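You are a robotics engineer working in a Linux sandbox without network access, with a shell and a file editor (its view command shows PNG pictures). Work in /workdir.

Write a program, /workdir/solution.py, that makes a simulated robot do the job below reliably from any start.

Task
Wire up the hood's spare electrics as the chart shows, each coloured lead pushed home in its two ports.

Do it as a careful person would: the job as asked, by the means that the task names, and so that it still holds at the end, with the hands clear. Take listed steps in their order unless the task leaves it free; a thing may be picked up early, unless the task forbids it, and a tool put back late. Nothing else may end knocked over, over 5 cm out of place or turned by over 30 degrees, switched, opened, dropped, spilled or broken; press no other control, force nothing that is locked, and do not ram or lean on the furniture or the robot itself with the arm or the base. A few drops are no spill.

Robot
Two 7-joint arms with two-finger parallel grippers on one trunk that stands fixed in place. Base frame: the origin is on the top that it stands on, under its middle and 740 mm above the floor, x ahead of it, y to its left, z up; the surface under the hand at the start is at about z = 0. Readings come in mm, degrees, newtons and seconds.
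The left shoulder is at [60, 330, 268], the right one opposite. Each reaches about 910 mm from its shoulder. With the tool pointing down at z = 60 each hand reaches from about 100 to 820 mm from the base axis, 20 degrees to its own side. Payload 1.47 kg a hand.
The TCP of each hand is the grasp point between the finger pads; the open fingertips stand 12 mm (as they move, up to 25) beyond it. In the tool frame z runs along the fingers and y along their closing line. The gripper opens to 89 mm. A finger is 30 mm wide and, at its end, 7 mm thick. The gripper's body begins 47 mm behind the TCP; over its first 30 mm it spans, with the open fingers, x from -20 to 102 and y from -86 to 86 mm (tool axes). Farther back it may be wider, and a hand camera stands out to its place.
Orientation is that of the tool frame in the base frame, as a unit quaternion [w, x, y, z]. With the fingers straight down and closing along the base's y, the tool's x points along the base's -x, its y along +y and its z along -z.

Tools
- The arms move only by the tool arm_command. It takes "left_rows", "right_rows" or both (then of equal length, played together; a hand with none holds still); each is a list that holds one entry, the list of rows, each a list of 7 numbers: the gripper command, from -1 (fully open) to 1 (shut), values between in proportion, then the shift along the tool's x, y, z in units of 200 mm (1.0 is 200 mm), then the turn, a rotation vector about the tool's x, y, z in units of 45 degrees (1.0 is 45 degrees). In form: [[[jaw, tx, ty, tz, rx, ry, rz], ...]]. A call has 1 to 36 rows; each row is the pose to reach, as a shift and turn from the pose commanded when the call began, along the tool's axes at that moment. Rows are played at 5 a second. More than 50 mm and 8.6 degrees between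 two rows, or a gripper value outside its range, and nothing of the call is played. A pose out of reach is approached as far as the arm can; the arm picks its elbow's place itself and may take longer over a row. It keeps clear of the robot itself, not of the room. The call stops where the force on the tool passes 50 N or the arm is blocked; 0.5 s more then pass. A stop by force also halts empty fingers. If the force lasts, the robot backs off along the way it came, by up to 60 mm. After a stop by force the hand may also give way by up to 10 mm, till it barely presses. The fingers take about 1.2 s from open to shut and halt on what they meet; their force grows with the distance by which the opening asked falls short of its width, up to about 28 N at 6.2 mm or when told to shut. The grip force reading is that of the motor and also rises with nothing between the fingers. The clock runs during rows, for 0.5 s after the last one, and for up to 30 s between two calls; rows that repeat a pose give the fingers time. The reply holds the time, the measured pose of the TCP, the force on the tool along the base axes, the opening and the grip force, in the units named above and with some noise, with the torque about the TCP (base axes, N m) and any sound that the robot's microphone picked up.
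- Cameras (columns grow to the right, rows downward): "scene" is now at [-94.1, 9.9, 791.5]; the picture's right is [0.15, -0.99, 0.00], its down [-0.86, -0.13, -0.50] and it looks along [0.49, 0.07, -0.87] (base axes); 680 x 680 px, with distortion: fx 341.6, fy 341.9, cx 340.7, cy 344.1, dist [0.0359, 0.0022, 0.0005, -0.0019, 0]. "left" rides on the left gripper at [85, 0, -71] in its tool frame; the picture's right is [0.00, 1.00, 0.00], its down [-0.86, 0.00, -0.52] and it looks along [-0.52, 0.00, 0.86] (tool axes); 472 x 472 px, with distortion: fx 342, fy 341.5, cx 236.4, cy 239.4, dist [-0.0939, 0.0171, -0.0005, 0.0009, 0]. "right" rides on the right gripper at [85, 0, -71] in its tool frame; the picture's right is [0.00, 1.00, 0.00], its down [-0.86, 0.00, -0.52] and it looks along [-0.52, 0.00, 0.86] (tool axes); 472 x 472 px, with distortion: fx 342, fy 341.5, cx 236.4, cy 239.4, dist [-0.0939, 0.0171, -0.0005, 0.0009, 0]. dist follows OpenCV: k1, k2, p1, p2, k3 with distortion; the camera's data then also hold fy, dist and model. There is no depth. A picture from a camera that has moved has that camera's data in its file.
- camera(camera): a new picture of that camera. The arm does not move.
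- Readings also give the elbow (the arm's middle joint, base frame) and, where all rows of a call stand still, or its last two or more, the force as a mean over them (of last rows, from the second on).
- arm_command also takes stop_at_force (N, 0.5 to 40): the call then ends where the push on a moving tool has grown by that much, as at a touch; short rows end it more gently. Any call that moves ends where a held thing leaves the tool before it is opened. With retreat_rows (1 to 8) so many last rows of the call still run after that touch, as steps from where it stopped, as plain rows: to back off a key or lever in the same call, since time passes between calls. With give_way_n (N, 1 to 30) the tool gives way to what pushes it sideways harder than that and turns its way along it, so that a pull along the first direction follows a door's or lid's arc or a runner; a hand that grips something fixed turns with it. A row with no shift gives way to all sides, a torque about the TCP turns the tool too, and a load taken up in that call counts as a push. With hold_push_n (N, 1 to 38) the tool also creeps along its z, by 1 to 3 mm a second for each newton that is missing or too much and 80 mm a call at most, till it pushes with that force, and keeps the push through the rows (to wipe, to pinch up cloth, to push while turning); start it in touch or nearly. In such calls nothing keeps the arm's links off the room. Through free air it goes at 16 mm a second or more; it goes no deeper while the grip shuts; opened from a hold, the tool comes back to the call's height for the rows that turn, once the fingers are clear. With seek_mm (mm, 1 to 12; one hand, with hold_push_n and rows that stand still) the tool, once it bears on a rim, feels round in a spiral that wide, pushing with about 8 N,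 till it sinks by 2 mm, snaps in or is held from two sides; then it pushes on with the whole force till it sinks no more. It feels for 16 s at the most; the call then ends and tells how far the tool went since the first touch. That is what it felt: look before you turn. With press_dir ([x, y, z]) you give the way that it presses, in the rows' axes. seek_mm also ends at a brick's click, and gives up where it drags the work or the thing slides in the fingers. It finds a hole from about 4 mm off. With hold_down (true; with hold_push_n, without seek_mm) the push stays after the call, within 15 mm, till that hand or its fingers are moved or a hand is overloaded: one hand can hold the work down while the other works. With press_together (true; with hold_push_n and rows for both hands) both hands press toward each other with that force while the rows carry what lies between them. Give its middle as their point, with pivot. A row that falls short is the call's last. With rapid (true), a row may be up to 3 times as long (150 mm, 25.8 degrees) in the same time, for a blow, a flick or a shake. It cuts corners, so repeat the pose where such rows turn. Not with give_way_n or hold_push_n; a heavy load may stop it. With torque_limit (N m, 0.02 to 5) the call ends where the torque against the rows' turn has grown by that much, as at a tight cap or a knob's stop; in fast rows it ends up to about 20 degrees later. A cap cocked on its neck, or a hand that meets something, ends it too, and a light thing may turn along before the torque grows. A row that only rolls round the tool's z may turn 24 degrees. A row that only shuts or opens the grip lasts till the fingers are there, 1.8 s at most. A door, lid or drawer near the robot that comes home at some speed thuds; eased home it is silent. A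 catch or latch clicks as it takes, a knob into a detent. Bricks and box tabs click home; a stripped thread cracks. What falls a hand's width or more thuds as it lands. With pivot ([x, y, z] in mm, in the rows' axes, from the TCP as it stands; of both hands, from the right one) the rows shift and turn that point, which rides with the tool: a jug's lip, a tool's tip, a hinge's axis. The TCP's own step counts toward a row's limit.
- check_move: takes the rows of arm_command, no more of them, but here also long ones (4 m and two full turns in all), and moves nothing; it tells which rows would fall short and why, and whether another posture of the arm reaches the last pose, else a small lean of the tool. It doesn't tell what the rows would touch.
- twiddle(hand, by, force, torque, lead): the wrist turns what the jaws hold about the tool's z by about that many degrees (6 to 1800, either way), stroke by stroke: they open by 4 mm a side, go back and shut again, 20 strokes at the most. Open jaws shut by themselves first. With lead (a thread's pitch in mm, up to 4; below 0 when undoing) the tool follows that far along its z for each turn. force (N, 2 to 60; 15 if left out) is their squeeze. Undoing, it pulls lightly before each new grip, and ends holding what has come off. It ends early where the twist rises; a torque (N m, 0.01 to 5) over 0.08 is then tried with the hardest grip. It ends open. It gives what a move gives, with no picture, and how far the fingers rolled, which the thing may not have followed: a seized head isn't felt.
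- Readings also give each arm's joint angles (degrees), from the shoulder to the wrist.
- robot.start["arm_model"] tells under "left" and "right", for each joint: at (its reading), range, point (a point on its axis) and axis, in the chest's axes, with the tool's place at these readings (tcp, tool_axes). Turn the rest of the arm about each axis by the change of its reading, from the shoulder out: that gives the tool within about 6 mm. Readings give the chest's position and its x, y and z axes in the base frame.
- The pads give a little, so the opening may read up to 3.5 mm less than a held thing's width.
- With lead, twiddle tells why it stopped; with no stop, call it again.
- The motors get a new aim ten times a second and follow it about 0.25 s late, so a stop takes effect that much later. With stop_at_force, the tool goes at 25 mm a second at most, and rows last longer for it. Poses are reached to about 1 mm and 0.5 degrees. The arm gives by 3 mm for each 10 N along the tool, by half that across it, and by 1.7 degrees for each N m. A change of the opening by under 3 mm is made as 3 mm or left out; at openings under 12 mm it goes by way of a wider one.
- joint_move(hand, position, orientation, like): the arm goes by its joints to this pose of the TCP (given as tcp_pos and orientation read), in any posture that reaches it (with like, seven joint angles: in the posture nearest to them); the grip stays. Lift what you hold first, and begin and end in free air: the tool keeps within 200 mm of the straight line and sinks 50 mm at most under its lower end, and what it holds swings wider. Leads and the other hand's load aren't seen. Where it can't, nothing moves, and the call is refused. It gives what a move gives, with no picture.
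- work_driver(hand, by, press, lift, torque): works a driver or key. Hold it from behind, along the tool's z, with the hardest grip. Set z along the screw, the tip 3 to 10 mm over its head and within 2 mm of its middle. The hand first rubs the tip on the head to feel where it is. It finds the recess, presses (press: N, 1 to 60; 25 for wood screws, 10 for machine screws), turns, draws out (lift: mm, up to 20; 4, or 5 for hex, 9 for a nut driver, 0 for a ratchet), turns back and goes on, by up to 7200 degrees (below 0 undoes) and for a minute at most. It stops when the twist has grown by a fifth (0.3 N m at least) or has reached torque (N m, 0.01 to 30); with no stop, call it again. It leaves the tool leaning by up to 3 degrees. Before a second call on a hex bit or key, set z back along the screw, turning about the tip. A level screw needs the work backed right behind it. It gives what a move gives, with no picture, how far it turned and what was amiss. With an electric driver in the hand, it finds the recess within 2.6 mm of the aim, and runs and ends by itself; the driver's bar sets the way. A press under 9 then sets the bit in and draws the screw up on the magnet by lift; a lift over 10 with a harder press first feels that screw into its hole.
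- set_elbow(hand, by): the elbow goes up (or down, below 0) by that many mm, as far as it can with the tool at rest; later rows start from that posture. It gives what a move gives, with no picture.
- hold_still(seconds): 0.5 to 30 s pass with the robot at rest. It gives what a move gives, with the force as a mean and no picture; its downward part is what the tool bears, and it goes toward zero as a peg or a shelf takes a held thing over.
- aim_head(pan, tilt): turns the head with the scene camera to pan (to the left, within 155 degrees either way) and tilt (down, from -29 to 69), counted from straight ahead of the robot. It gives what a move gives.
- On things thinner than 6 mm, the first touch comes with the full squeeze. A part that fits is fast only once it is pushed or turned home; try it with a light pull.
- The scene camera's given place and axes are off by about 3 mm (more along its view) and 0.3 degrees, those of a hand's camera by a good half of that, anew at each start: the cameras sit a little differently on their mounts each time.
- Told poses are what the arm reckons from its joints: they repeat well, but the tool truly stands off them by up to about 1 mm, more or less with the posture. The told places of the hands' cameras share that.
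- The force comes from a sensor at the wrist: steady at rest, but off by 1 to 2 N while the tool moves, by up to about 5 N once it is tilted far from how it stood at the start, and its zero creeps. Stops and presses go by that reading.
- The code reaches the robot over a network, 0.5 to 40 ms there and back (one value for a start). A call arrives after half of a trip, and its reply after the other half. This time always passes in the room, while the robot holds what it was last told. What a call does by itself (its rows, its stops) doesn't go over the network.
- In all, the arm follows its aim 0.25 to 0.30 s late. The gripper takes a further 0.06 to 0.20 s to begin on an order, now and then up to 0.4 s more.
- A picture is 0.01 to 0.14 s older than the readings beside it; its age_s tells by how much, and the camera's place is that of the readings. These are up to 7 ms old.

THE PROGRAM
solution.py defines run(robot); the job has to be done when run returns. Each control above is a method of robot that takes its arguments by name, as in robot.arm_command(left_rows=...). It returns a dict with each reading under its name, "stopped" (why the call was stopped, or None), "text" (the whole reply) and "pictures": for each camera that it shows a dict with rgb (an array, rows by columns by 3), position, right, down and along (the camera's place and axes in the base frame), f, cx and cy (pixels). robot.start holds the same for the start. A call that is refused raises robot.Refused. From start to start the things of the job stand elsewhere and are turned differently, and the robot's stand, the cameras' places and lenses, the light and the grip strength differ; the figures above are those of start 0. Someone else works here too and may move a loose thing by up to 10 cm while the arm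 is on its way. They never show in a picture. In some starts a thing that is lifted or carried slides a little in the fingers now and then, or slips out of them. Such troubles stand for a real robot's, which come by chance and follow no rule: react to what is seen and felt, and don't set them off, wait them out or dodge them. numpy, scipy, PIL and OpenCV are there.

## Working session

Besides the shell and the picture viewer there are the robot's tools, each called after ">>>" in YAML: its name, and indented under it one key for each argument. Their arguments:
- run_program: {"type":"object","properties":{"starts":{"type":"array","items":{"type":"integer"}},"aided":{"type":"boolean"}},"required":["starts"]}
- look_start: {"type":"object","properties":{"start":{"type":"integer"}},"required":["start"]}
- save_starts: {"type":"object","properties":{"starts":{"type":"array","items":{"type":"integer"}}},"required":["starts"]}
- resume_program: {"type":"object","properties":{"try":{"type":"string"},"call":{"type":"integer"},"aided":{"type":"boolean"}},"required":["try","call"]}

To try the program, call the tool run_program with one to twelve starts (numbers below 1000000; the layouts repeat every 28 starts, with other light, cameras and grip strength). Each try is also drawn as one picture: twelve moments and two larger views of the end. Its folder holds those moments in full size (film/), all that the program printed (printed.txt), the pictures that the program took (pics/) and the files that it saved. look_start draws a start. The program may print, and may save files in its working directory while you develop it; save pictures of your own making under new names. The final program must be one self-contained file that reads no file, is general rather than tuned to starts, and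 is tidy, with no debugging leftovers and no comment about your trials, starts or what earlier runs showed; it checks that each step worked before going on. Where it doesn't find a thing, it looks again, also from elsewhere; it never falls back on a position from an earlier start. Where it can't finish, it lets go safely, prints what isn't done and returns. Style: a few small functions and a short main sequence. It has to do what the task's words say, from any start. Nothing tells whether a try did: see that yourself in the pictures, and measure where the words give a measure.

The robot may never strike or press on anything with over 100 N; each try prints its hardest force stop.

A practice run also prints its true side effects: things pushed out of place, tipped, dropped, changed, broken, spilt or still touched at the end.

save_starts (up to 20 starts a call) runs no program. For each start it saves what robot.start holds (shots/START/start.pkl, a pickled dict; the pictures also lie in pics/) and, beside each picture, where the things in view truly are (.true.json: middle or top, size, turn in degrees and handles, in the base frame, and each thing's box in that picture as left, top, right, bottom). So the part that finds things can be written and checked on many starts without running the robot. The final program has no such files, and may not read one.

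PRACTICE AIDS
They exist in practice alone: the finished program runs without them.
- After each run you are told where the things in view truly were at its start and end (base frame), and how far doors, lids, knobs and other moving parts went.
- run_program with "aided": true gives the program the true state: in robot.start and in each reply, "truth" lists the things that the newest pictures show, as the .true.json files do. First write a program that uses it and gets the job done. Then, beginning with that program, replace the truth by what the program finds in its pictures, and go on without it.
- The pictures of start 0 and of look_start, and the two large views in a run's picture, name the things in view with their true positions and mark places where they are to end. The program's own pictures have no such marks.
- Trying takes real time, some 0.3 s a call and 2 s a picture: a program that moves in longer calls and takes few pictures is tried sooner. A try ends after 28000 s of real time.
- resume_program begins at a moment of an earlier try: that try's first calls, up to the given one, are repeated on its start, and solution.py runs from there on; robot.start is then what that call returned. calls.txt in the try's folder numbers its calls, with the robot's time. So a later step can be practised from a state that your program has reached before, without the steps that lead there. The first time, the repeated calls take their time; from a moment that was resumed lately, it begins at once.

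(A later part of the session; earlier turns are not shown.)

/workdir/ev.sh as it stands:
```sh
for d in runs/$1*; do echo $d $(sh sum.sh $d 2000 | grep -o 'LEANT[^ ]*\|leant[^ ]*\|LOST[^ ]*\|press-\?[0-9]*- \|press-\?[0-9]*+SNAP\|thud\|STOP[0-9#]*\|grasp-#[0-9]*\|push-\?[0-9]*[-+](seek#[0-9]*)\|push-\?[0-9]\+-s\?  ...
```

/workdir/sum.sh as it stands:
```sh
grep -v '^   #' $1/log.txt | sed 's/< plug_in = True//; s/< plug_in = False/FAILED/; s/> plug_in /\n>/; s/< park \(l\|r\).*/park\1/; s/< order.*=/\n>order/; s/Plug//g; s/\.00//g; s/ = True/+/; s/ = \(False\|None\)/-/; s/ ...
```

>>> run_program:
  starts: [338,340,342,344,345,349,350,354,355,358,359,361]

```text
start 338: the program ran to its end; ended at 1522 s after 876 calls; force stops 0; side effects: none; picture: runs/033_start338/film.png
truly, at the start (base frame, mm): green lead middle [248.0, 208.0, 2.0]; green plug middle [324.0, 292.0, 6.0], turned 128.0 degrees; green plug middle [346.0, 263.0, 6.0], turned 128.0 degrees; purple lead middle [313.0, 242.0, 6.0]; purple plug middle [425.0, 244.0, 6.0], turned 82.0 degrees; purple plug middle [420.0, 209.0, 6.0], turned 82.0 degrees; brown lead middle [209.0, 0.0, 2.0]; brown plug middle [318.0, 31.0, 6.0], turned 97.0 degrees; brown plug middle [322.0, -5.0, 6.0], turned 97.0 degrees; pink lead middle [309.0, 73.0, 2.0]; pink plug middle [417.0, 103.0, 6.0], turned 96.0 degrees; pink plug middle [421.0, 67.0, 6.0], turned 96.0 degrees; blue lead middle [294.0, -52.0, 4.0]; blue plug middle [404.0, -38.0, 6.0], turned 91.0 degrees; blue plug middle [407.0, -70.0, 6.0], turned 83.0 degrees; red lead middle [304.0, -89.0, 2.0]
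truly, at the end (base frame, mm): green lead middle [368.0, 91.0, 34.0]; green plug middle [454.0, -45.0, 42.0], turned 90.0 degrees; green plug middle [454.0, 210.0, 42.0], turned 90.0 degrees; purple lead middle [367.0, 35.0, 28.0]; purple plug middle [454.0, -75.0, 42.0], turned 90.0 degrees; purple plug middle [454.0, 145.0, 42.0], turned 89.0 degrees; brown lead middle [376.0, 143.0, 33.0]; brown plug middle [454.0, 15.0, 42.0], turned 90.0 degrees; brown plug middle [454.0, 270.0, 42.0], turned 90.0 degrees; pink lead middle [350.0, 52.0, 18.0]; pink plug middle [454.0, 115.0, 42.0], turned 90.0 degrees; pink plug middle [454.0, -15.0, 42.0], turned 90.0 degrees; blue lead middle [371.0, 142.0, 24.0]; blue plug middle [454.0, 45.0, 42.0], turned 90.0 degrees; blue plug middle [454.0, 240.0, 42.0], turned 90.0 degrees; red lead middle [364.0, -276.0, 22.0]
All leads are wired and checked.

start 340: the program ran to its end; ended at 1691 s after 937 calls; force stops 0; side effects: none; picture: runs/033_start340/film.png
truly, at the start (base frame, mm): green lead middle [311.0, 282.0, 2.0]; green plug middle [424.0, 281.0, 6.0], turned 80.0 degrees; green plug middle [418.0, 246.0, 6.0], turned 80.0 degrees; purple lead middle [242.0, 163.0, 2.0]; purple plug middle [356.0, 161.0, 6.0], turned 80.0 degrees; purple plug middle [349.0, 126.0, 6.0], turned 80.0 degrees; brown lead middle [295.0, 9.0, 4.0]; brown plug middle [389.0, 73.0, 6.0], turned 115.0 degrees; brown plug middle [403.0, 40.0, 6.0], turned 114.0 degrees; pink lead middle [281.0, -20.0, 3.0]; pink plug middle [393.0, -4.0, 6.0], turned 87.0 degrees; pink plug middle [392.0, -42.0, 6.0], turned 91.0 degrees; blue lead middle [238.0, -105.0, 2.0]; blue plug middle [350.0, -90.0, 6.0],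 turned 88.0 degrees; blue plug middle [349.0, -126.0, 6.0], turned 88.0 degrees; red lead middle [251.0, -186.0, 2.0]
truly, at the end (base frame, mm): green lead middle [377.0, 34.0, 32.0]; green plug middle [454.0, -95.0, 42.0], turned 90.0 degrees; green plug middle [454.0, 160.0, 42.0], turned 90.0 degrees; purple lead middle [388.0, -8.0, 24.0]; purple plug middle [454.0, -125.0, 42.0], turned 90.0 degrees; purple plug middle [454.0, 95.0, 42.0], turned 90.0 degrees; brown lead middle [370.0, 94.0, 23.0]; brown plug middle [454.0, 220.0, 42.0], turned 90.0 degrees; brown plug middle [454.0, -35.0, 42.0], turned 90.0 degrees; pink lead middle [351.0, -4.0, 18.0]; pink plug middle [454.0, 65.0, 42.0], turned 90.0 degrees; pink plug middle [454.0, -65.0, 42.0], turned 90.0 degrees; blue lead middle [370.0, 92.0, 31.0]; blue plug middle [454.0, -5.0, 42.0], turned 90.0 degrees; blue plug middle [454.0, 190.0, 42.0], turned 90.0 degrees; red lead middle [370.0, -338.0, 30.0]
All leads are wired and checked.

start 342: the program ran to its end; ended at 1778 s after 952 calls; force stops 0; side effects: none; picture: runs/033_start342/film.png
truly, at the start (base frame, mm): green lead middle [217.0, 410.0, 3.0]; green plug middle [330.0, 417.0, 6.0], turned 85.0 degrees; green plug middle [326.0, 382.0, 6.0], turned 83.0 degrees; purple lead middle [308.0, 374.0, 2.0]; purple plug middle [414.0, 414.0, 6.0], turned 101.0 degrees; purple plug middle [421.0, 379.0, 6.0], turned 101.0 degrees; brown lead middle [233.0, 270.0, 2.0]; brown plug middle [344.0, 295.0, 6.0], turned 94.0 degrees; brown plug middle [346.0, 259.0, 6.0], turned 94.0 degrees; pink lead middle [256.0, 208.0, 2.0]; pink plug middle [368.0, 215.0, 6.0], turned 84.0 degrees; pink plug middle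 [365.0, 179.0, 6.0], turned 84.0 degrees; blue lead middle [254.0, 130.0, 2.0]; blue plug middle [366.0, 116.0, 6.0], turned 74.0 degrees; blue plug middle [356.0, 81.0, 6.0], turned 74.0 degrees; red lead middle [311.0, 0.0, 2.0]
truly, at the end (base frame, mm): green lead middle [385.0, 235.0, 37.0]; green plug middle [454.0, 105.0, 42.0], turned 90.0 degrees; green plug middle [454.0, 360.0, 42.0], turned -90.0 degrees; purple lead middle [377.0, 187.0, 25.0]; purple plug middle [454.0, 75.0, 42.0], turned 89.0 degrees; purple plug middle [454.0, 295.0, 42.0], turned 90.0 degrees; brown lead middle [402.0, 298.0, 34.0]; brown plug middle [454.0, 420.0, 42.0], turned 90.0 degrees; brown plug middle [454.0, 165.0, 42.0], turned 89.0 degrees; pink lead middle [350.0, 198.0, 18.0]; pink plug middle [454.0, 265.0, 42.0], turned 90.0 degrees; pink plug middle [454.0, 135.0, 42.0], turned 90.0 degrees; blue lead middle [372.0, 291.0, 25.0]; blue plug middle [454.0, 195.0, 42.0], turned 90.0 degrees; blue plug middle [454.0, 390.0, 42.0], turned 90.0 degrees; red lead middle [369.0, -100.0, 30.0]
All leads are wired and checked.

start 344: the program ran to its end; ended at 1695 s after 918 calls; force stops 0; side effects: none; picture: runs/033_start344/film.png
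truly, at the start (base frame, mm): green lead middle [-46.0, 159.0, 2.0]; green plug middle [41.0, 231.0, 6.0], turned 120.0 degrees; green plug middle [59.0, 200.0, 6.0], turned 120.0 degrees; purple lead middle [30.0, 98.0, 2.0]; purple plug middle [125.0, 159.0, 6.0], turned 114.0 degrees; purple plug middle [139.0, 126.0, 6.0], turned 114.0 degrees; brown lead middle [116.0, -37.0, 2.0]; brown plug middle [173.0, 61.0, 6.0], turned 141.0 degrees; brown plug middle [200.0, 38.0, 6.0], turned 138.0 degrees; pink lead middle [121.0, -101.0, 3.0]; pink plug middle [197.0, -24.0, 6.0], turned 127.0 degrees; pink plug middle [224.0, -46.0, 6.0], turned 123.0 degrees; blue lead middle [234.0, -91.0, 2.0]; blue plug middle [271.0, 17.0, 6.0], turned 146.0 degrees; blue plug middle [301.0, -4.0, 6.0], turned 146.0 degrees; red lead middle [304.0, -163.0, 3.0]
truly, at the end (base frame, mm): green lead middle [203.0, 35.0, 29.0]; green plug middle [353.0, 6.0, 42.0], turned -46.0 degrees; green plug middle [173.0, 186.0, 42.0], turned 135.0 degrees; purple lead middle [243.0, 29.0, 27.0]; purple plug middle [374.0, -15.0, 42.0], turned 134.0 degrees; purple plug middle [219.0, 141.0, 42.0], turned 135.0 degrees; brown lead middle [160.0, 81.0, 24.0]; brown plug middle [310.0, 49.0, 42.0], turned 135.0 degrees; brown plug middle [130.0, 229.0, 42.0], turned 136.0 degrees; pink lead middle [209.0, 4.0, 22.0]; pink plug middle [240.0, 119.0, 42.0], turned 135.0 degrees; pink plug middle [331.0, 28.0, 42.0], turned 134.0 degrees; blue lead middle [190.0, 74.0, 27.0]; blue plug middle [289.0, 70.0, 42.0], turned 135.0 degrees; blue plug middle [151.0, 208.0, 42.0], turned 136.0 degrees; red lead middle [457.0, -214.0, 40.0]
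All leads are wired and checked.

start 345: the program ran to its end; ended at 1446 s after 808 calls; force stops 0; side effects: none; picture: runs/033_start345/film.png
truly, at the start (base frame, mm): green lead middle [294.0, 278.0, 2.0]; green plug middle [403.0, 307.0, 6.0], turned 95.0 degrees; green plug middle [407.0, 271.0, 6.0], turned 95.0 degrees; purple lead middle [213.0, 214.0, 2.0]; purple plug middle [326.0, 204.0, 6.0], turned 76.0 degrees; purple plug middle [317.0, 169.0, 6.0], turned 76.0 degrees; brown lead middle [231.0, 109.0, 2.0]; brown plug middle [342.0, 127.0, 6.0], turned 90.0 degrees; brown plug middle [343.0, 91.0, 6.0], turned 90.0 degrees; pink lead middle [213.0, 30.0, 2.0]; pink plug middle [324.0, 44.0, 6.0], turned 88.0 degrees; pink plug middle [323.0, 8.0, 6.0], turned 88.0 degrees; blue lead middle [286.0, -40.0, 2.0]; blue plug middle [397.0, -18.0, 6.0], turned 92.0 degrees; blue plug middle [398.0, -54.0, 6.0], turned 92.0 degrees; red lead middle [290.0, -152.0, 2.0]
truly, at the end (base frame, mm): green lead middle [367.0, 83.0, 25.0]; green plug middle [454.0, 210.0, 42.0], turned 90.0 degrees; green plug middle [454.0, -45.0, 42.0], turned 90.0 degrees; purple lead middle [378.0, 36.0, 27.0]; purple plug middle [454.0, -75.0, 42.0], turned 90.0 degrees; purple plug middle [454.0, 145.0, 42.0], turned 90.0 degrees; brown lead middle [369.0, 143.0, 21.0]; brown plug middle [454.0, 270.0, 42.0], turned 90.0 degrees; brown plug middle [454.0, 15.0, 42.0], turned 90.0 degrees; pink lead middle [349.0, 49.0, 20.0]; pink plug middle [454.0, 115.0, 42.0], turned 90.0 degrees; pink plug middle [454.0, -15.0, 42.0], turned 89.0 degrees; blue lead middle [372.0, 143.0, 24.0]; blue plug middle [454.0, 45.0, 42.0], turned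 89.0 degrees; blue plug middle [454.0, 240.0, 42.0], turned 90.0 degrees; red lead middle [363.0, -275.0, 27.0]
All leads are wired and checked.

start 349: the program ran to its end; ended at 1818 s after 972 calls; force stops 1, the hardest at 51 N; side effects: none; picture: runs/033_start349/film.png
truly, at the start (base frame, mm): green lead middle [297.0, 254.0, 2.0]; green plug middle [389.0, 319.0, 6.0], turned 116.0 degrees; green plug middle [405.0, 287.0, 6.0], turned 116.0 degrees; purple lead middle [278.0, 117.0, 5.0]; purple plug middle [354.0, 201.0, 6.0], turned 128.0 degrees; purple plug middle [376.0, 173.0, 6.0], turned 129.0 degrees; brown lead middle [228.0, 128.0, 5.0]; brown plug middle [340.0, 124.0, 7.0], turned 77.0 degrees; brown plug middle [331.0, 70.0, 7.0], turned 69.0 degrees; pink lead middle [308.0, 94.0, 4.0]; pink plug middle [414.0, 59.0, 6.0], turned 59.0 degrees; pink plug middle [400.0, 25.0, 6.0], turned 62.0 degrees; blue lead middle [310.0, -19.0, 2.0]; blue plug middle [422.0, -24.0, 6.0], turned 78.0 degrees; blue plug middle [415.0, -60.0, 6.0], turned 78.0 degrees; red lead middle [248.0, -112.0, 2.0]
truly, at the end (base frame, mm): green lead middle [375.0, 85.0, 33.0]; green plug middle [454.0, -45.0, 42.0], turned 89.0 degrees; green plug middle [454.0, 210.0, 42.0], turned 90.0 degrees; purple lead middle [359.0, 35.0, 25.0]; purple plug middle [454.0, 145.0, 42.0], turned 90.0 degrees; purple plug middle [454.0, -75.0, 42.0], turned 90.0 degrees; brown lead middle [389.0, 149.0, 36.0]; brown plug middle [454.0, 270.0, 42.0], turned 89.0 degrees; brown plug middle [454.0, 15.0, 42.0], turned 90.0 degrees; pink lead middle [349.0, 48.0, 19.0]; pink plug middle [454.0, 115.0, 42.0], turned 90.0 degrees; pink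 plug middle [454.0, -15.0, 42.0], turned 90.0 degrees; blue lead middle [376.0, 121.0, 28.0]; blue plug middle [454.0, 45.0, 42.0], turned -89.0 degrees; blue plug middle [454.0, 240.0, 42.0], turned 90.0 degrees; red lead middle [364.0, -275.0, 24.0]
All leads are wired and checked.

start 350: the program ran to its end; ended at 1733 s after 965 calls; force stops 0; side effects: none; picture: runs/033_start350/film.png
truly, at the start (base frame, mm): green lead middle [292.0, 356.0, 2.0]; green plug middle [401.0, 325.0, 6.0], turned 65.0 degrees; green plug middle [386.0, 293.0, 6.0], turned 65.0 degrees; purple lead middle [202.0, 163.0, 2.0]; purple plug middle [312.0, 189.0, 6.0], turned 95.0 degrees; purple plug middle [315.0, 154.0, 6.0], turned 95.0 degrees; brown lead middle [265.0, 111.0, 2.0]; brown plug middle [378.0, 123.0, 6.0], turned 87.0 degrees; brown plug middle [376.0, 87.0, 6.0], turned 87.0 degrees; pink lead middle [244.0, 5.0, 4.0]; pink plug middle [349.0, 47.0, 6.0], turned 103.0 degrees; pink plug middle [356.0, 12.0, 6.0], turned 101.0 degrees; blue lead middle [288.0, -28.0, 2.0]; blue plug middle [401.0, -32.0, 6.0], turned 79.0 degrees; blue plug middle [393.0, -67.0, 6.0], turned 79.0 degrees; red lead middle [276.0, -133.0, 2.0]
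truly, at the end (base frame, mm): green lead middle [377.0, 83.0, 34.0]; green plug middle [454.0, -45.0, 42.0], turned 89.0 degrees; green plug middle [454.0, 210.0, 42.0], turned 90.0 degrees; purple lead middle [378.0, 35.0, 28.0]; purple plug middle [454.0, -75.0, 42.0], turned 89.0 degrees; purple plug middle [454.0, 145.0, 42.0], turned 90.0 degrees; brown lead middle [369.0, 143.0, 21.0]; brown plug middle [454.0, 270.0, 42.0], turned 90.0 degrees; brown plug middle [454.0, 15.0, 42.0], turned 90.0 degrees; pink lead middle [350.0, 44.0, 20.0]; pink plug middle [454.0, -15.0, 42.0], turned -90.0 degrees; pink plug middle [454.0, 115.0, 42.0], turned -90.0 degrees; blue lead middle [372.0, 143.0, 23.0]; blue plug middle [454.0, 45.0, 42.0], turned 90.0 degrees; blue plug middle [454.0, 240.0, 42.0], turned 90.0 degrees; red lead middle [367.0, -251.0, 31.0]
All leads are wired and checked.

start 354: the program ran to its end; ended at 1511 s after 855 calls; force stops 0; side effects: none; picture: runs/033_start354/film.png
truly, at the start (base frame, mm): green lead middle [286.0, 227.0, 2.0]; green plug middle [397.0, 203.0, 6.0], turned 69.0 degrees; green plug middle [384.0, 170.0, 6.0], turned 69.0 degrees; purple lead middle [296.0, 134.0, 2.0]; purple plug middle [408.0, 122.0, 6.0], turned 75.0 degrees; purple plug middle [399.0, 87.0, 6.0], turned 75.0 degrees; brown lead middle [207.0, 32.0, 2.0]; brown plug middle [321.0, 33.0, 6.0], turned 81.0 degrees; brown plug middle [315.0, -2.0, 6.0], turned 81.0 degrees; pink lead middle [281.0, -42.0, 2.0]; pink plug middle [394.0, -36.0, 6.0], turned 84.0 degrees; pink plug middle [390.0, -72.0, 6.0], turned 84.0 degrees; blue lead middle [261.0, -148.0, 2.0]; blue plug middle [372.0, -131.0, 6.0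], turned 90.0 degrees; blue plug middle [372.0, -167.0, 6.0], turned 90.0 degrees; red lead middle [274.0, -223.0, 2.0]
truly, at the end (base frame, mm): green lead middle [382.0, -17.0, 28.0]; green plug middle [454.0, -145.0, 42.0], turned 89.0 degrees; green plug middle [454.0, 110.0, 42.0], turned 90.0 degrees; purple lead middle [376.0, -65.0, 25.0]; purple plug middle [454.0, -175.0, 42.0], turned 90.0 degrees; purple plug middle [454.0, 45.0, 42.0], turned 90.0 degrees; brown lead middle [369.0, 43.0, 23.0]; brown plug middle [454.0, 170.0, 42.0], turned 90.0 degrees; brown plug middle [454.0, -85.0, 42.0], turned 89.0 degrees; pink lead middle [350.0, -54.0, 18.0]; pink plug middle [454.0, 15.0, 42.0], turned 90.0 degrees; pink plug middle [454.0, -115.0, 42.0], turned 89.0 degrees; blue lead middle [372.0, 42.0, 25.0]; blue plug middle [454.0, -55.0, 42.0], turned 90.0 degrees; blue plug middle [454.0, 140.0, 42.0], turned 90.0 degrees; red lead middle [375.0, -391.0, 29.0]
All leads are wired and checked.

start 355: the program ran to its end; ended at 1564 s after 870 calls; force stops 0; side effects: none; picture: runs/033_start355/film.png
truly, at the start (base frame, mm): green lead middle [269.0, 315.0, 2.0]; green plug middle [376.0, 279.0, 6.0], turned 63.0 degrees; green plug middle [359.0, 247.0, 6.0], turned 63.0 degrees; purple lead middle [289.0, 140.0, 2.0]; purple plug middle [400.0, 161.0, 6.0], turned 92.0 degrees; purple plug middle [401.0, 125.0, 6.0], turned 92.0 degrees; brown lead middle [313.0, 77.0, 2.0]; brown plug middle [426.0, 87.0, 6.0], turned 86.0 degrees; brown plug middle [423.0, 51.0, 6.0], turned 86.0 degrees; pink lead middle [229.0, 8.0, 2.0]; pink plug middle [342.0, 8.0, 6.0], turned 81.0 degrees; pink plug middle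 [337.0, -27.0, 6.0], turned 81.0 degrees; blue lead middle [299.0, -52.0, 2.0]; blue plug middle [411.0, -44.0, 6.0], turned 85.0 degrees; blue plug middle [408.0, -80.0, 6.0], turned 85.0 degrees; red lead middle [260.0, -156.0, 2.0]
truly, at the end (base frame, mm): green lead middle [379.0, 33.0, 36.0]; green plug middle [454.0, -95.0, 42.0], turned 90.0 degrees; green plug middle [454.0, 160.0, 42.0], turned 90.0 degrees; purple lead middle [361.0, -19.0, 23.0]; purple plug middle [454.0, 95.0, 42.0], turned 90.0 degrees; purple plug middle [454.0, -125.0, 42.0], turned 90.0 degrees; brown lead middle [373.0, 91.0, 24.0]; brown plug middle [454.0, 220.0, 42.0], turned 90.0 degrees; brown plug middle [454.0, -35.0, 42.0], turned 90.0 degrees; pink lead middle [351.0, -2.0, 25.0]; pink plug middle [454.0, -65.0, 42.0], turned -89.0 degrees; pink plug middle [454.0, 65.0, 42.0], turned 90.0 degrees; blue lead middle [367.0, 89.0, 22.0]; blue plug middle [454.0, -5.0, 42.0], turned 90.0 degrees; blue plug middle [454.0, 190.0, 42.0], turned 90.0 degrees; red lead middle [363.0, -325.0, 27.0]
All leads are wired and checked.

start 358: the program ran to its end; ended at 2609 s after 1598 calls; force stops 0; side effects: none; picture: runs/033_start358/film.png
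truly, at the start (base frame, mm): green lead middle [259.0, 377.0, 3.0]; green plug middle [366.0, 423.0, 6.0], turned 110.0 degrees; green plug middle [369.0, 386.0, 6.0], turned 102.0 degrees; purple lead middle [238.0, 345.0, 3.0]; purple plug middle [344.0, 320.0, 6.0], turned 66.0 degrees; purple plug middle [338.0, 286.0, 6.0], turned 68.0 degrees; brown lead middle [299.0, 241.0, 2.0]; brown plug middle [409.0, 269.0, 6.0], turned 95.0 degrees; brown plug middle [412.0, 234.0, 6.0], turned 95.0 degrees; pink lead middle [281.0, 176.0, 2.0]; pink plug middle [393.0, 162.0, 6.0], turned 74.0 degrees; pink plug middle [384.0, 128.0, 6.0], turned 74.0 degrees; blue lead middle [283.0, 93.0, 2.0]; blue plug middle [395.0, 84.0, 6.0], turned 76.0 degrees; blue plug middle [387.0, 49.0, 6.0], turned 76.0 degrees; red lead middle [244.0, -40.0, 3.0]
truly, at the end (base frame, mm): green lead middle [400.0, 186.0, 38.0]; green plug middle [454.0, 55.0, 42.0], turned 89.0 degrees; green plug middle [454.0, 310.0, 42.0], turned 90.0 degrees; purple lead middle [377.0, 139.0, 62.0]; purple plug middle [454.0, 25.0, 42.0], turned 90.0 degrees; purple plug middle [454.0, 245.0, 42.0], turned 89.0 degrees; brown lead middle [367.0, 241.0, 32.0]; brown plug middle [454.0, 370.0, 42.0], turned 90.0 degrees; brown plug middle [454.0, 115.0, 42.0], turned 89.0 degrees; pink lead middle [351.0, 153.0, 18.0]; pink plug middle [454.0, 215.0, 42.0], turned 90.0 degrees; pink plug middle [454.0, 85.0, 42.0], turned 90.0 degrees; blue lead middle [361.0, 235.0, 26.0]; blue plug middle [454.0, 145.0, 42.0], turned -90.0 degrees; blue plug middle [454.0, 340.0, 42.0], turned 89.0 degrees; red lead middle [393.0, -208.0, 36.0]
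All leads are wired and checked.

start 359: the program ran to its end; ended at 1614 s after 885 calls; force stops 0; side effects: none; picture: runs/033_start359/film.png
truly, at the start (base frame, mm): green lead middle [241.0, 202.0, 2.0]; green plug middle [351.0, 229.0, 6.0], turned 95.0 degrees; green plug middle [354.0, 193.0, 6.0], turned 95.0 degrees; purple lead middle [233.0, 135.0, 2.0]; purple plug middle [345.0, 149.0, 6.0], turned 88.0 degrees; purple plug middle [344.0, 113.0, 6.0], turned 88.0 degrees; brown lead middle [306.0, 105.0, 3.0]; brown plug middle [418.0, 104.0, 6.0], turned 80.0 degrees; brown plug middle [412.0, 68.0, 6.0], turned 80.0 degrees; pink lead middle [311.0, 22.0, 2.0]; pink plug middle [424.0, 16.0, 6.0], turned 78.0 degrees; pink plug middle [416.0, -20.0, 6.0], turned 78.0 degrees; blue lead middle [306.0, -58.0, 2.0]; blue plug middle [419.0, -65.0, 6.0], turned 78.0 degrees; blue plug middle [411.0, -100.0, 6.0], turned 78.0 degrees; red lead middle [233.0, -152.0, 2.0]
truly, at the end (base frame, mm): green lead middle [369.0, 42.0, 39.0]; green plug middle [454.0, -95.0, 42.0], turned 90.0 degrees; green plug middle [454.0, 160.0, 42.0], turned 90.0 degrees; purple lead middle [361.0, -12.0, 38.0]; purple plug middle [454.0, -125.0, 42.0], turned 90.0 degrees; purple plug middle [454.0, 95.0, 42.0], turned -90.0 degrees; brown lead middle [370.0, 83.0, 33.0]; brown plug middle [454.0, 220.0, 42.0], turned 90.0 degrees; brown plug middle [454.0, -35.0, 42.0], turned 89.0 degrees; pink lead middle [351.0, -1.0, 18.0]; pink plug middle [454.0, 65.0, 42.0], turned 90.0 degrees; pink plug middle [454.0, -65.0, 42.0], turned 90.0 degrees; blue lead middle [367.0, 79.0, 29.0]; blue plug middle [454.0, -5.0, 42.0], turned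 -89.0 degrees; blue plug middle [454.0, 190.0, 42.0], turned 90.0 degrees; red lead middle [364.0, -325.0, 25.0]
All leads are wired and checked.

start 361: the program ran to its end; ended at 1695 s after 930 calls; force stops 0; side effects: none; picture: runs/033_start361/film.png
truly, at the start (base frame, mm): green lead middle [261.0, 412.0, 2.0]; green plug middle [374.0, 418.0, 6.0], turned 84.0 degrees; green plug middle [370.0, 382.0, 6.0], turned 84.0 degrees; purple lead middle [224.0, 251.0, 2.0]; purple plug middle [315.0, 318.0, 6.0], turned 117.0 degrees; purple plug middle [332.0, 286.0, 6.0], turned 117.0 degrees; brown lead middle [256.0, 155.0, 2.0]; brown plug middle [342.0, 228.0, 6.0], turned 121.0 degrees; brown plug middle [361.0, 197.0, 6.0], turned 121.0 degrees; pink lead middle [205.0, 100.0, 4.0]; pink plug middle [310.0, 140.0, 6.0], turned 103.0 degrees; pink plug middle [317.0, 104.0, 6.0], turned 102.0 degrees; blue lead middle [200.0, 36.0, 2.0]; blue plug middle [310.0, 61.0, 6.0], turned 94.0 degrees; blue plug middle [312.0, 26.0, 6.0], turned 94.0 degrees; red lead middle [202.0, -41.0, 2.0]
truly, at the end (base frame, mm): green lead middle [315.0, 184.0, 30.0]; green plug middle [404.0, 310.0, 42.0], turned 90.0 degrees; green plug middle [404.0, 55.0, 42.0], turned 90.0 degrees; purple lead middle [312.0, 132.0, 23.0]; purple plug middle [404.0, 25.0, 42.0], turned -90.0 degrees; purple plug middle [404.0, 245.0, 42.0], turned 90.0 degrees; brown lead middle [326.0, 237.0, 20.0]; brown plug middle [404.0, 370.0, 42.0], turned 90.0 degrees; brown plug middle [404.0, 115.0, 42.0], turned 90.0 degrees; pink lead middle [300.0, 150.0, 19.0]; pink plug middle [404.0, 215.0, 42.0], turned 90.0 degrees; pink plug middle [404.0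, 85.0, 42.0], turned 90.0 degrees; blue lead middle [307.0, 238.0, 32.0]; blue plug middle [404.0, 145.0, 42.0], turned -90.0 degrees; blue plug middle [404.0, 340.0, 42.0], turned 90.0 degrees; red lead middle [316.0, -153.0, 33.0]
All leads are wired and checked.
```

```bash
cd /workdir; sh ev.sh 033_; cat > show.sh <<'E'
# show.sh RUN TEXT BEFORE AFTER
grep -n -F "$2" -B$3 -A$4 runs/$1/log.txt | sed 's/^[0-9]*[-:]//' | grep -v joint | sed 's/ j\[[^]]*\] el-\?[0-9]*//; s/stopped in row \([0-9]*\) (\w* hand)/r\1/; s/the force on the tool changed by as much.*/FORCE/; s/the \w* tool went since the first touch//; s/: it sank and bears.*/SANK/' | cut -c1-150
E
sh show.sh 033_start349 "passed its limit" 12 8; sh sum.sh runs/033_start358 1100 | awk 'length>170' | grep -v "^> check"
```

```text
runs/033_start338 TILT-5 LOST#233 STOP10#233 thud
runs/033_start340 NOTFOUND
runs/033_start342 push360+(seek#198) push-205-(seek#507) TILT-4
runs/033_start344 push15+(seek#77) ELBOW#113 off 88 grasp-#691 grasp-#698 press360-
runs/033_start345
runs/033_start349
runs/033_start350 grasp-#448 TILT-6 LOST#534 push-75-(seek#534) press-75+SNAP push-75+(seek#604)
runs/033_start354
runs/033_start355 NOTFOUND
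runs/033_start358 grasp-#332 TILT-14 STOP10#372 TILT-7 grasp-#436 TILT-6 grasp-#469 TILT-7 grasp-#492 TILT-9 STOP10#521 grasp-#567 grasp-#603 push-205+(seek#701) grasp-#741 LOST#1275 grasp-#1274 thud
runs/033_start359 push235-(seek#258) LOST#491 push-205-(seek#491) press-205+SNAP push-15-(seek#620) press-15+SNAP
runs/033_start361 grasp-#198 TILT-7
   #119 t213 R arm_c2 [-22.7, 135.1, 104.8] y0 w22.0 F[0, 1, 0] 
   #120 t216 R arm_c11 [-22.1, 134.3, 62.7] y0 w22.0 F[0, 0, 0] 
   #121 t218 R arm_c1 [-22.5, 134.8, 63.8] y0 w12.0 F[-1, 1, 2] 
rgrasp+
pop
   #122 t222 R arm_c15 [-51.0, 133.6, 62.1] y0 w12.0 F[0, 0, 0] heard: pop
   #123 t237 R arm_c36 [-163.4, 150.8, 400.8] y-19 w12.0 F[-1, 0, 0] 
   #124 t247 R arm_c25 [-215.3, 159.5, 429.7] y-30 w12.0 F[-2, 0, 0] 
   #125 t262 R arm_c36 [-69.3, 316.5, 143.6] y-2 w12.0 F[-1, 0, 0] 
   #126 t266 R arm_c10 [-43.4, 329.0, 62.4] y-0 w12.0 F[0, 0, 0] 
   #127 t269 R arm_c8 [-34.5, 329.2, 62.8] y0 w12.0 F[-1, 1, 0] r8: FORCE
   #128 t269 R arm_c1 [-34.5, 329.2, 62.8] y-0 w12.0 F[-1, 1, 1] 
   #129 t274 R arm_c1 [-15.1, 330.4, 63.5] y-1 w12.0 F[-3, -1, 1] : [19.0, 1.0, 0.5] | heard: snap | r1: the force on the tool passed its limit at 51 
   # pushed grip_z 26.5 dz 1.1 calls 3 end [-13.1, 330.9, 63.5]
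push330+s
   #130 t275 R arm_c1 [-15.1, 330.4, 63.5] y-1 w12.0 F[-3, -1, 1] 
   #131 t276 R arm_c1 [-15.2, 330.0, 63.4] y-1 w21.2 F[-2, -2, 1] 
   #132 t277 R arm_c3 [-27.0, 330.3, 63.8] y-1 w21.5 F[0, 1, 0] 
   #133 t278 R arm_c3 [-27.0, 330.8, 106.5] y-1 w21.5 F[0, 1, 0] 
   #134 t279 R arm_c2 [-27.2, 329.1, 159.2] y-1 w21.5 F[0, 0, 0] right hand out of reach, approached as far as the arm can: row 2 (row 2: the arm is s
->(Plug(-250,180 y0 s1.00))
> blue v6 ((-66,84 y-19 s0.60)) DRAW#103 lgrasp+ pop push330+ ->((-220,90 y0 s1)) v7 ((-210,119 y-102)) DRAW#132 lgrasp+ pop push330+ ->((-220,150 y0 s1)) v10 ((-213,163 y-112)) lgrasp+ push135+ 
> brown v14 ((-23,210 y-7 s0.62)) DRAW#203 lgrasp+ pop push360+ ->((-220,90 y0 s1)) v15 ((-194,96 y-100)) DRAW#232 lgrasp+ pop push360+ ->((-220,150 y0 s1)) v19 ((-204,73 y-102)) B+0:42 lgrasp+ push105+s 
> green v25 ((-139,300 y80 s0.61)) lgrasp-#332 v26 ((-129,323 y70 s0.64) (-147,333 y96 s0.61)) TILT7 TILT-14 LAY55#359 lgrasp+ STOP10#372 v31 C4@-143,281:48->(F(-220,90 y0) F(-220,-90 y0) 460) v41 ((-157,69 y29 s0.62)) TILT-7 lgrasp-#436 v44 ((-157,72 y36 s0.62) (-118,108 y-151 s0.62)) TILT-6 B+24:60 lgrasp-#469 v49 ((-159,70 y38 s0.62)) TILT-7 B+24:100 lgrasp-#492 v52 ((-157,71 y39 s0.65)) TILT-9 LAY115#509 lgrasp+ STOP10#521 v55 C6@-172,61:41->(F(-250,60 y0) F(-220,-90 y0) 460) v60 ((-156,22 y53 s0.66)) LAY130#555 v64 none B+0:149 lgrasp-#567 v65 ((-158,19 y53 s0.66) (-129,3 y26 s0.63)) TILT19 LAY145#591 v71 none B+0:185 lgrasp-#603 FAILED 
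> black v81 ((-132,-290 y-60 s0.69) (-150,-290 y-40 s0.61)) B+0:18 rgrasp-#741 v82 ((-132,-290 y-60 s0.70) (-150,-290 y-40 s0.61)) LAY55#765 lgrasp+ v87 C2@-181,-265:2->(F(-220,-120 y0) F(-250,60 y0) 460) v88 ((-220,-121 y-0)) rgrasp+ push-75+ 
> green v117 ((-134,-5 y21) (-138,16 y29 s0.80)) LAY40#1262 LOST#1275 lgrasp-#1274 v123 C5@-187,-23:12->(F(-220,-90 y0) F(-220,90 y0) 460) v124 ((-123,-7 y17) (-136,18 y27 s0.76)) B+24:36 lgrasp+ push45+s 
```

```bash
cd /workdir; cat lv.py | head -30; python lv.py raw 033_start358:25,26,31,41,52,60 2>&1 | tail -2
```

```text
from core import *
from view import save
import pickle, glob, sys
def lv(f):
    pic,o,y,a=pickle.load(open(f,'rb')); pic['rgb']=cv2.imdecode(pic['rgb'],1); V=TopView(pic,Frame(o,y),*a); V.pic=pic; return V
PAL=np.array([(0,200,0),(150,0,220),(130,70,20),(255,140,200),(0,60,255),(255,0,0),(255,255,255),(255,230,0),(0,0,0),(255,130,0)],np.float32)
def draw(V,k=1.5,marks=(),both=True,title=''):
    out=[]; sh=np.dstack(list(V.leads.values())); F=[(c,p) for c in TONES for p in V.plugs(c)]
    for j,im in enumerate((np.clip(V.rgb*(120/np.median(V.rgb[V.known])),0,255).astype(np.uint8),(sh@PAL+((1-sh.sum(-1))*V.known)[...,None]*(110,125,120)).astype(np.uint8))[:1+both]):
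        im=cv2.resize(np.ascontiguousarray(im[::-1,::-1]),None,fx=k,fy=k,interpolation=cv2.INTER_CUBIC)
        def px(p):
            c=V.board.local(p)[...,:2]-V.corner
            return np.round(((np.array(V.known.shape)-1-c)[...,::-1]+.5)*k-.5).astype(np.int32)
        for n,p in F*(j==both):
            P=Frame(*p[:2]).at(*np.array([(-12,8),(12,8),(26,0),(12,-8),(-12,-8)]).T)
            cv2.polylines(im,[px(P)],True,(0,255,255)); cv2.putText(im,'%s%.2f'%(n[:3],p.score),tuple(px(p.middle-25*heading(p.yaw)).tolist()),0,.35,(0,255,255))
        for m in marks: cv2.polylines(im,[px(np.array(m))],False,(255,0,255))
        cv2.putText(im,title,(3,14),0,.5,(255,255,0))
        out.append(im)
    return out
def grid(ims,n):
    h=max(i.shape[0] for i in ims); w=max(i.shape[1] for i in ims); ims=[np.pad(i,((0,h-i.shape[0]),(0,w-i.shape[1]),(0,0))) for i in ims]
    ims+=[ims[0]*0]*(-len(ims)%n); return np.vstack([np.hstack(ims[k:k+n]) for k in range(0,len(ims),n)])
if __name__=='__main__':
    # python lv.py both|raw run:n,n run:n
    ims=[]
    for a in sys.argv[2:]:
        r,ns=a.split(':'); d=glob.glob(f'runs/{r}')[0] if '_' in r else sorted(glob.glob(f'runs/*_start{r}'))[-1]
        for n in ns.split(','):
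            V=lv(f'{d}/view{int(n):03d}.pkl'); ims+=draw(V,min(1.5,620/V.known.shape[1]),both=sys.argv[1]=='both',title=f'{r}:{n}')
```

View /workdir/v/a.png

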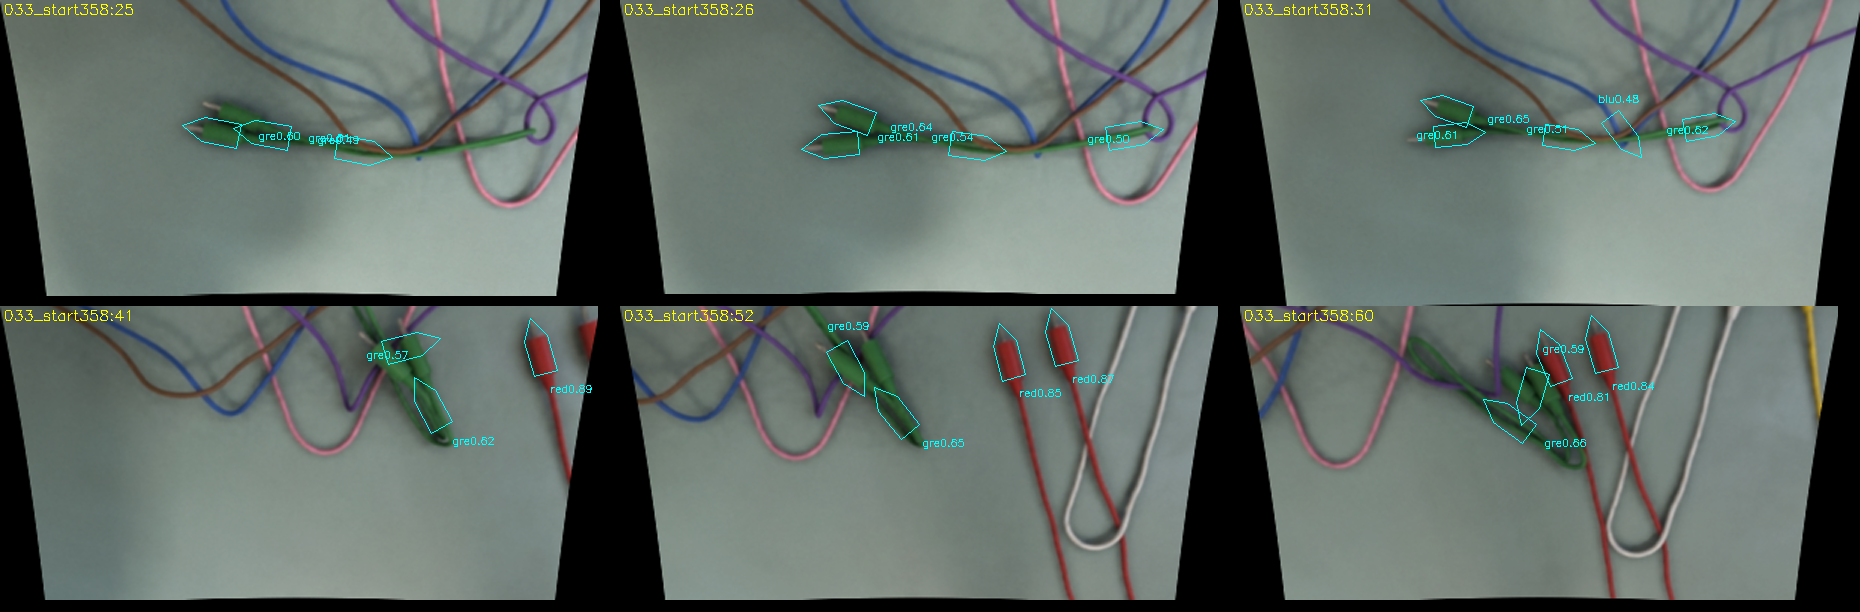

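```bash
cd /workdir; python lv.py raw 033_start358:2 030_start236:2 030_start230:2 030_start251:2 030_start251:1 030_start266:20 2>&1 | tail -2; python - <<'E'
from PIL import Image
i=Image.open('/workdir/v/a.png'); print(i.size)
E
```

```text
(1860, 616)
```

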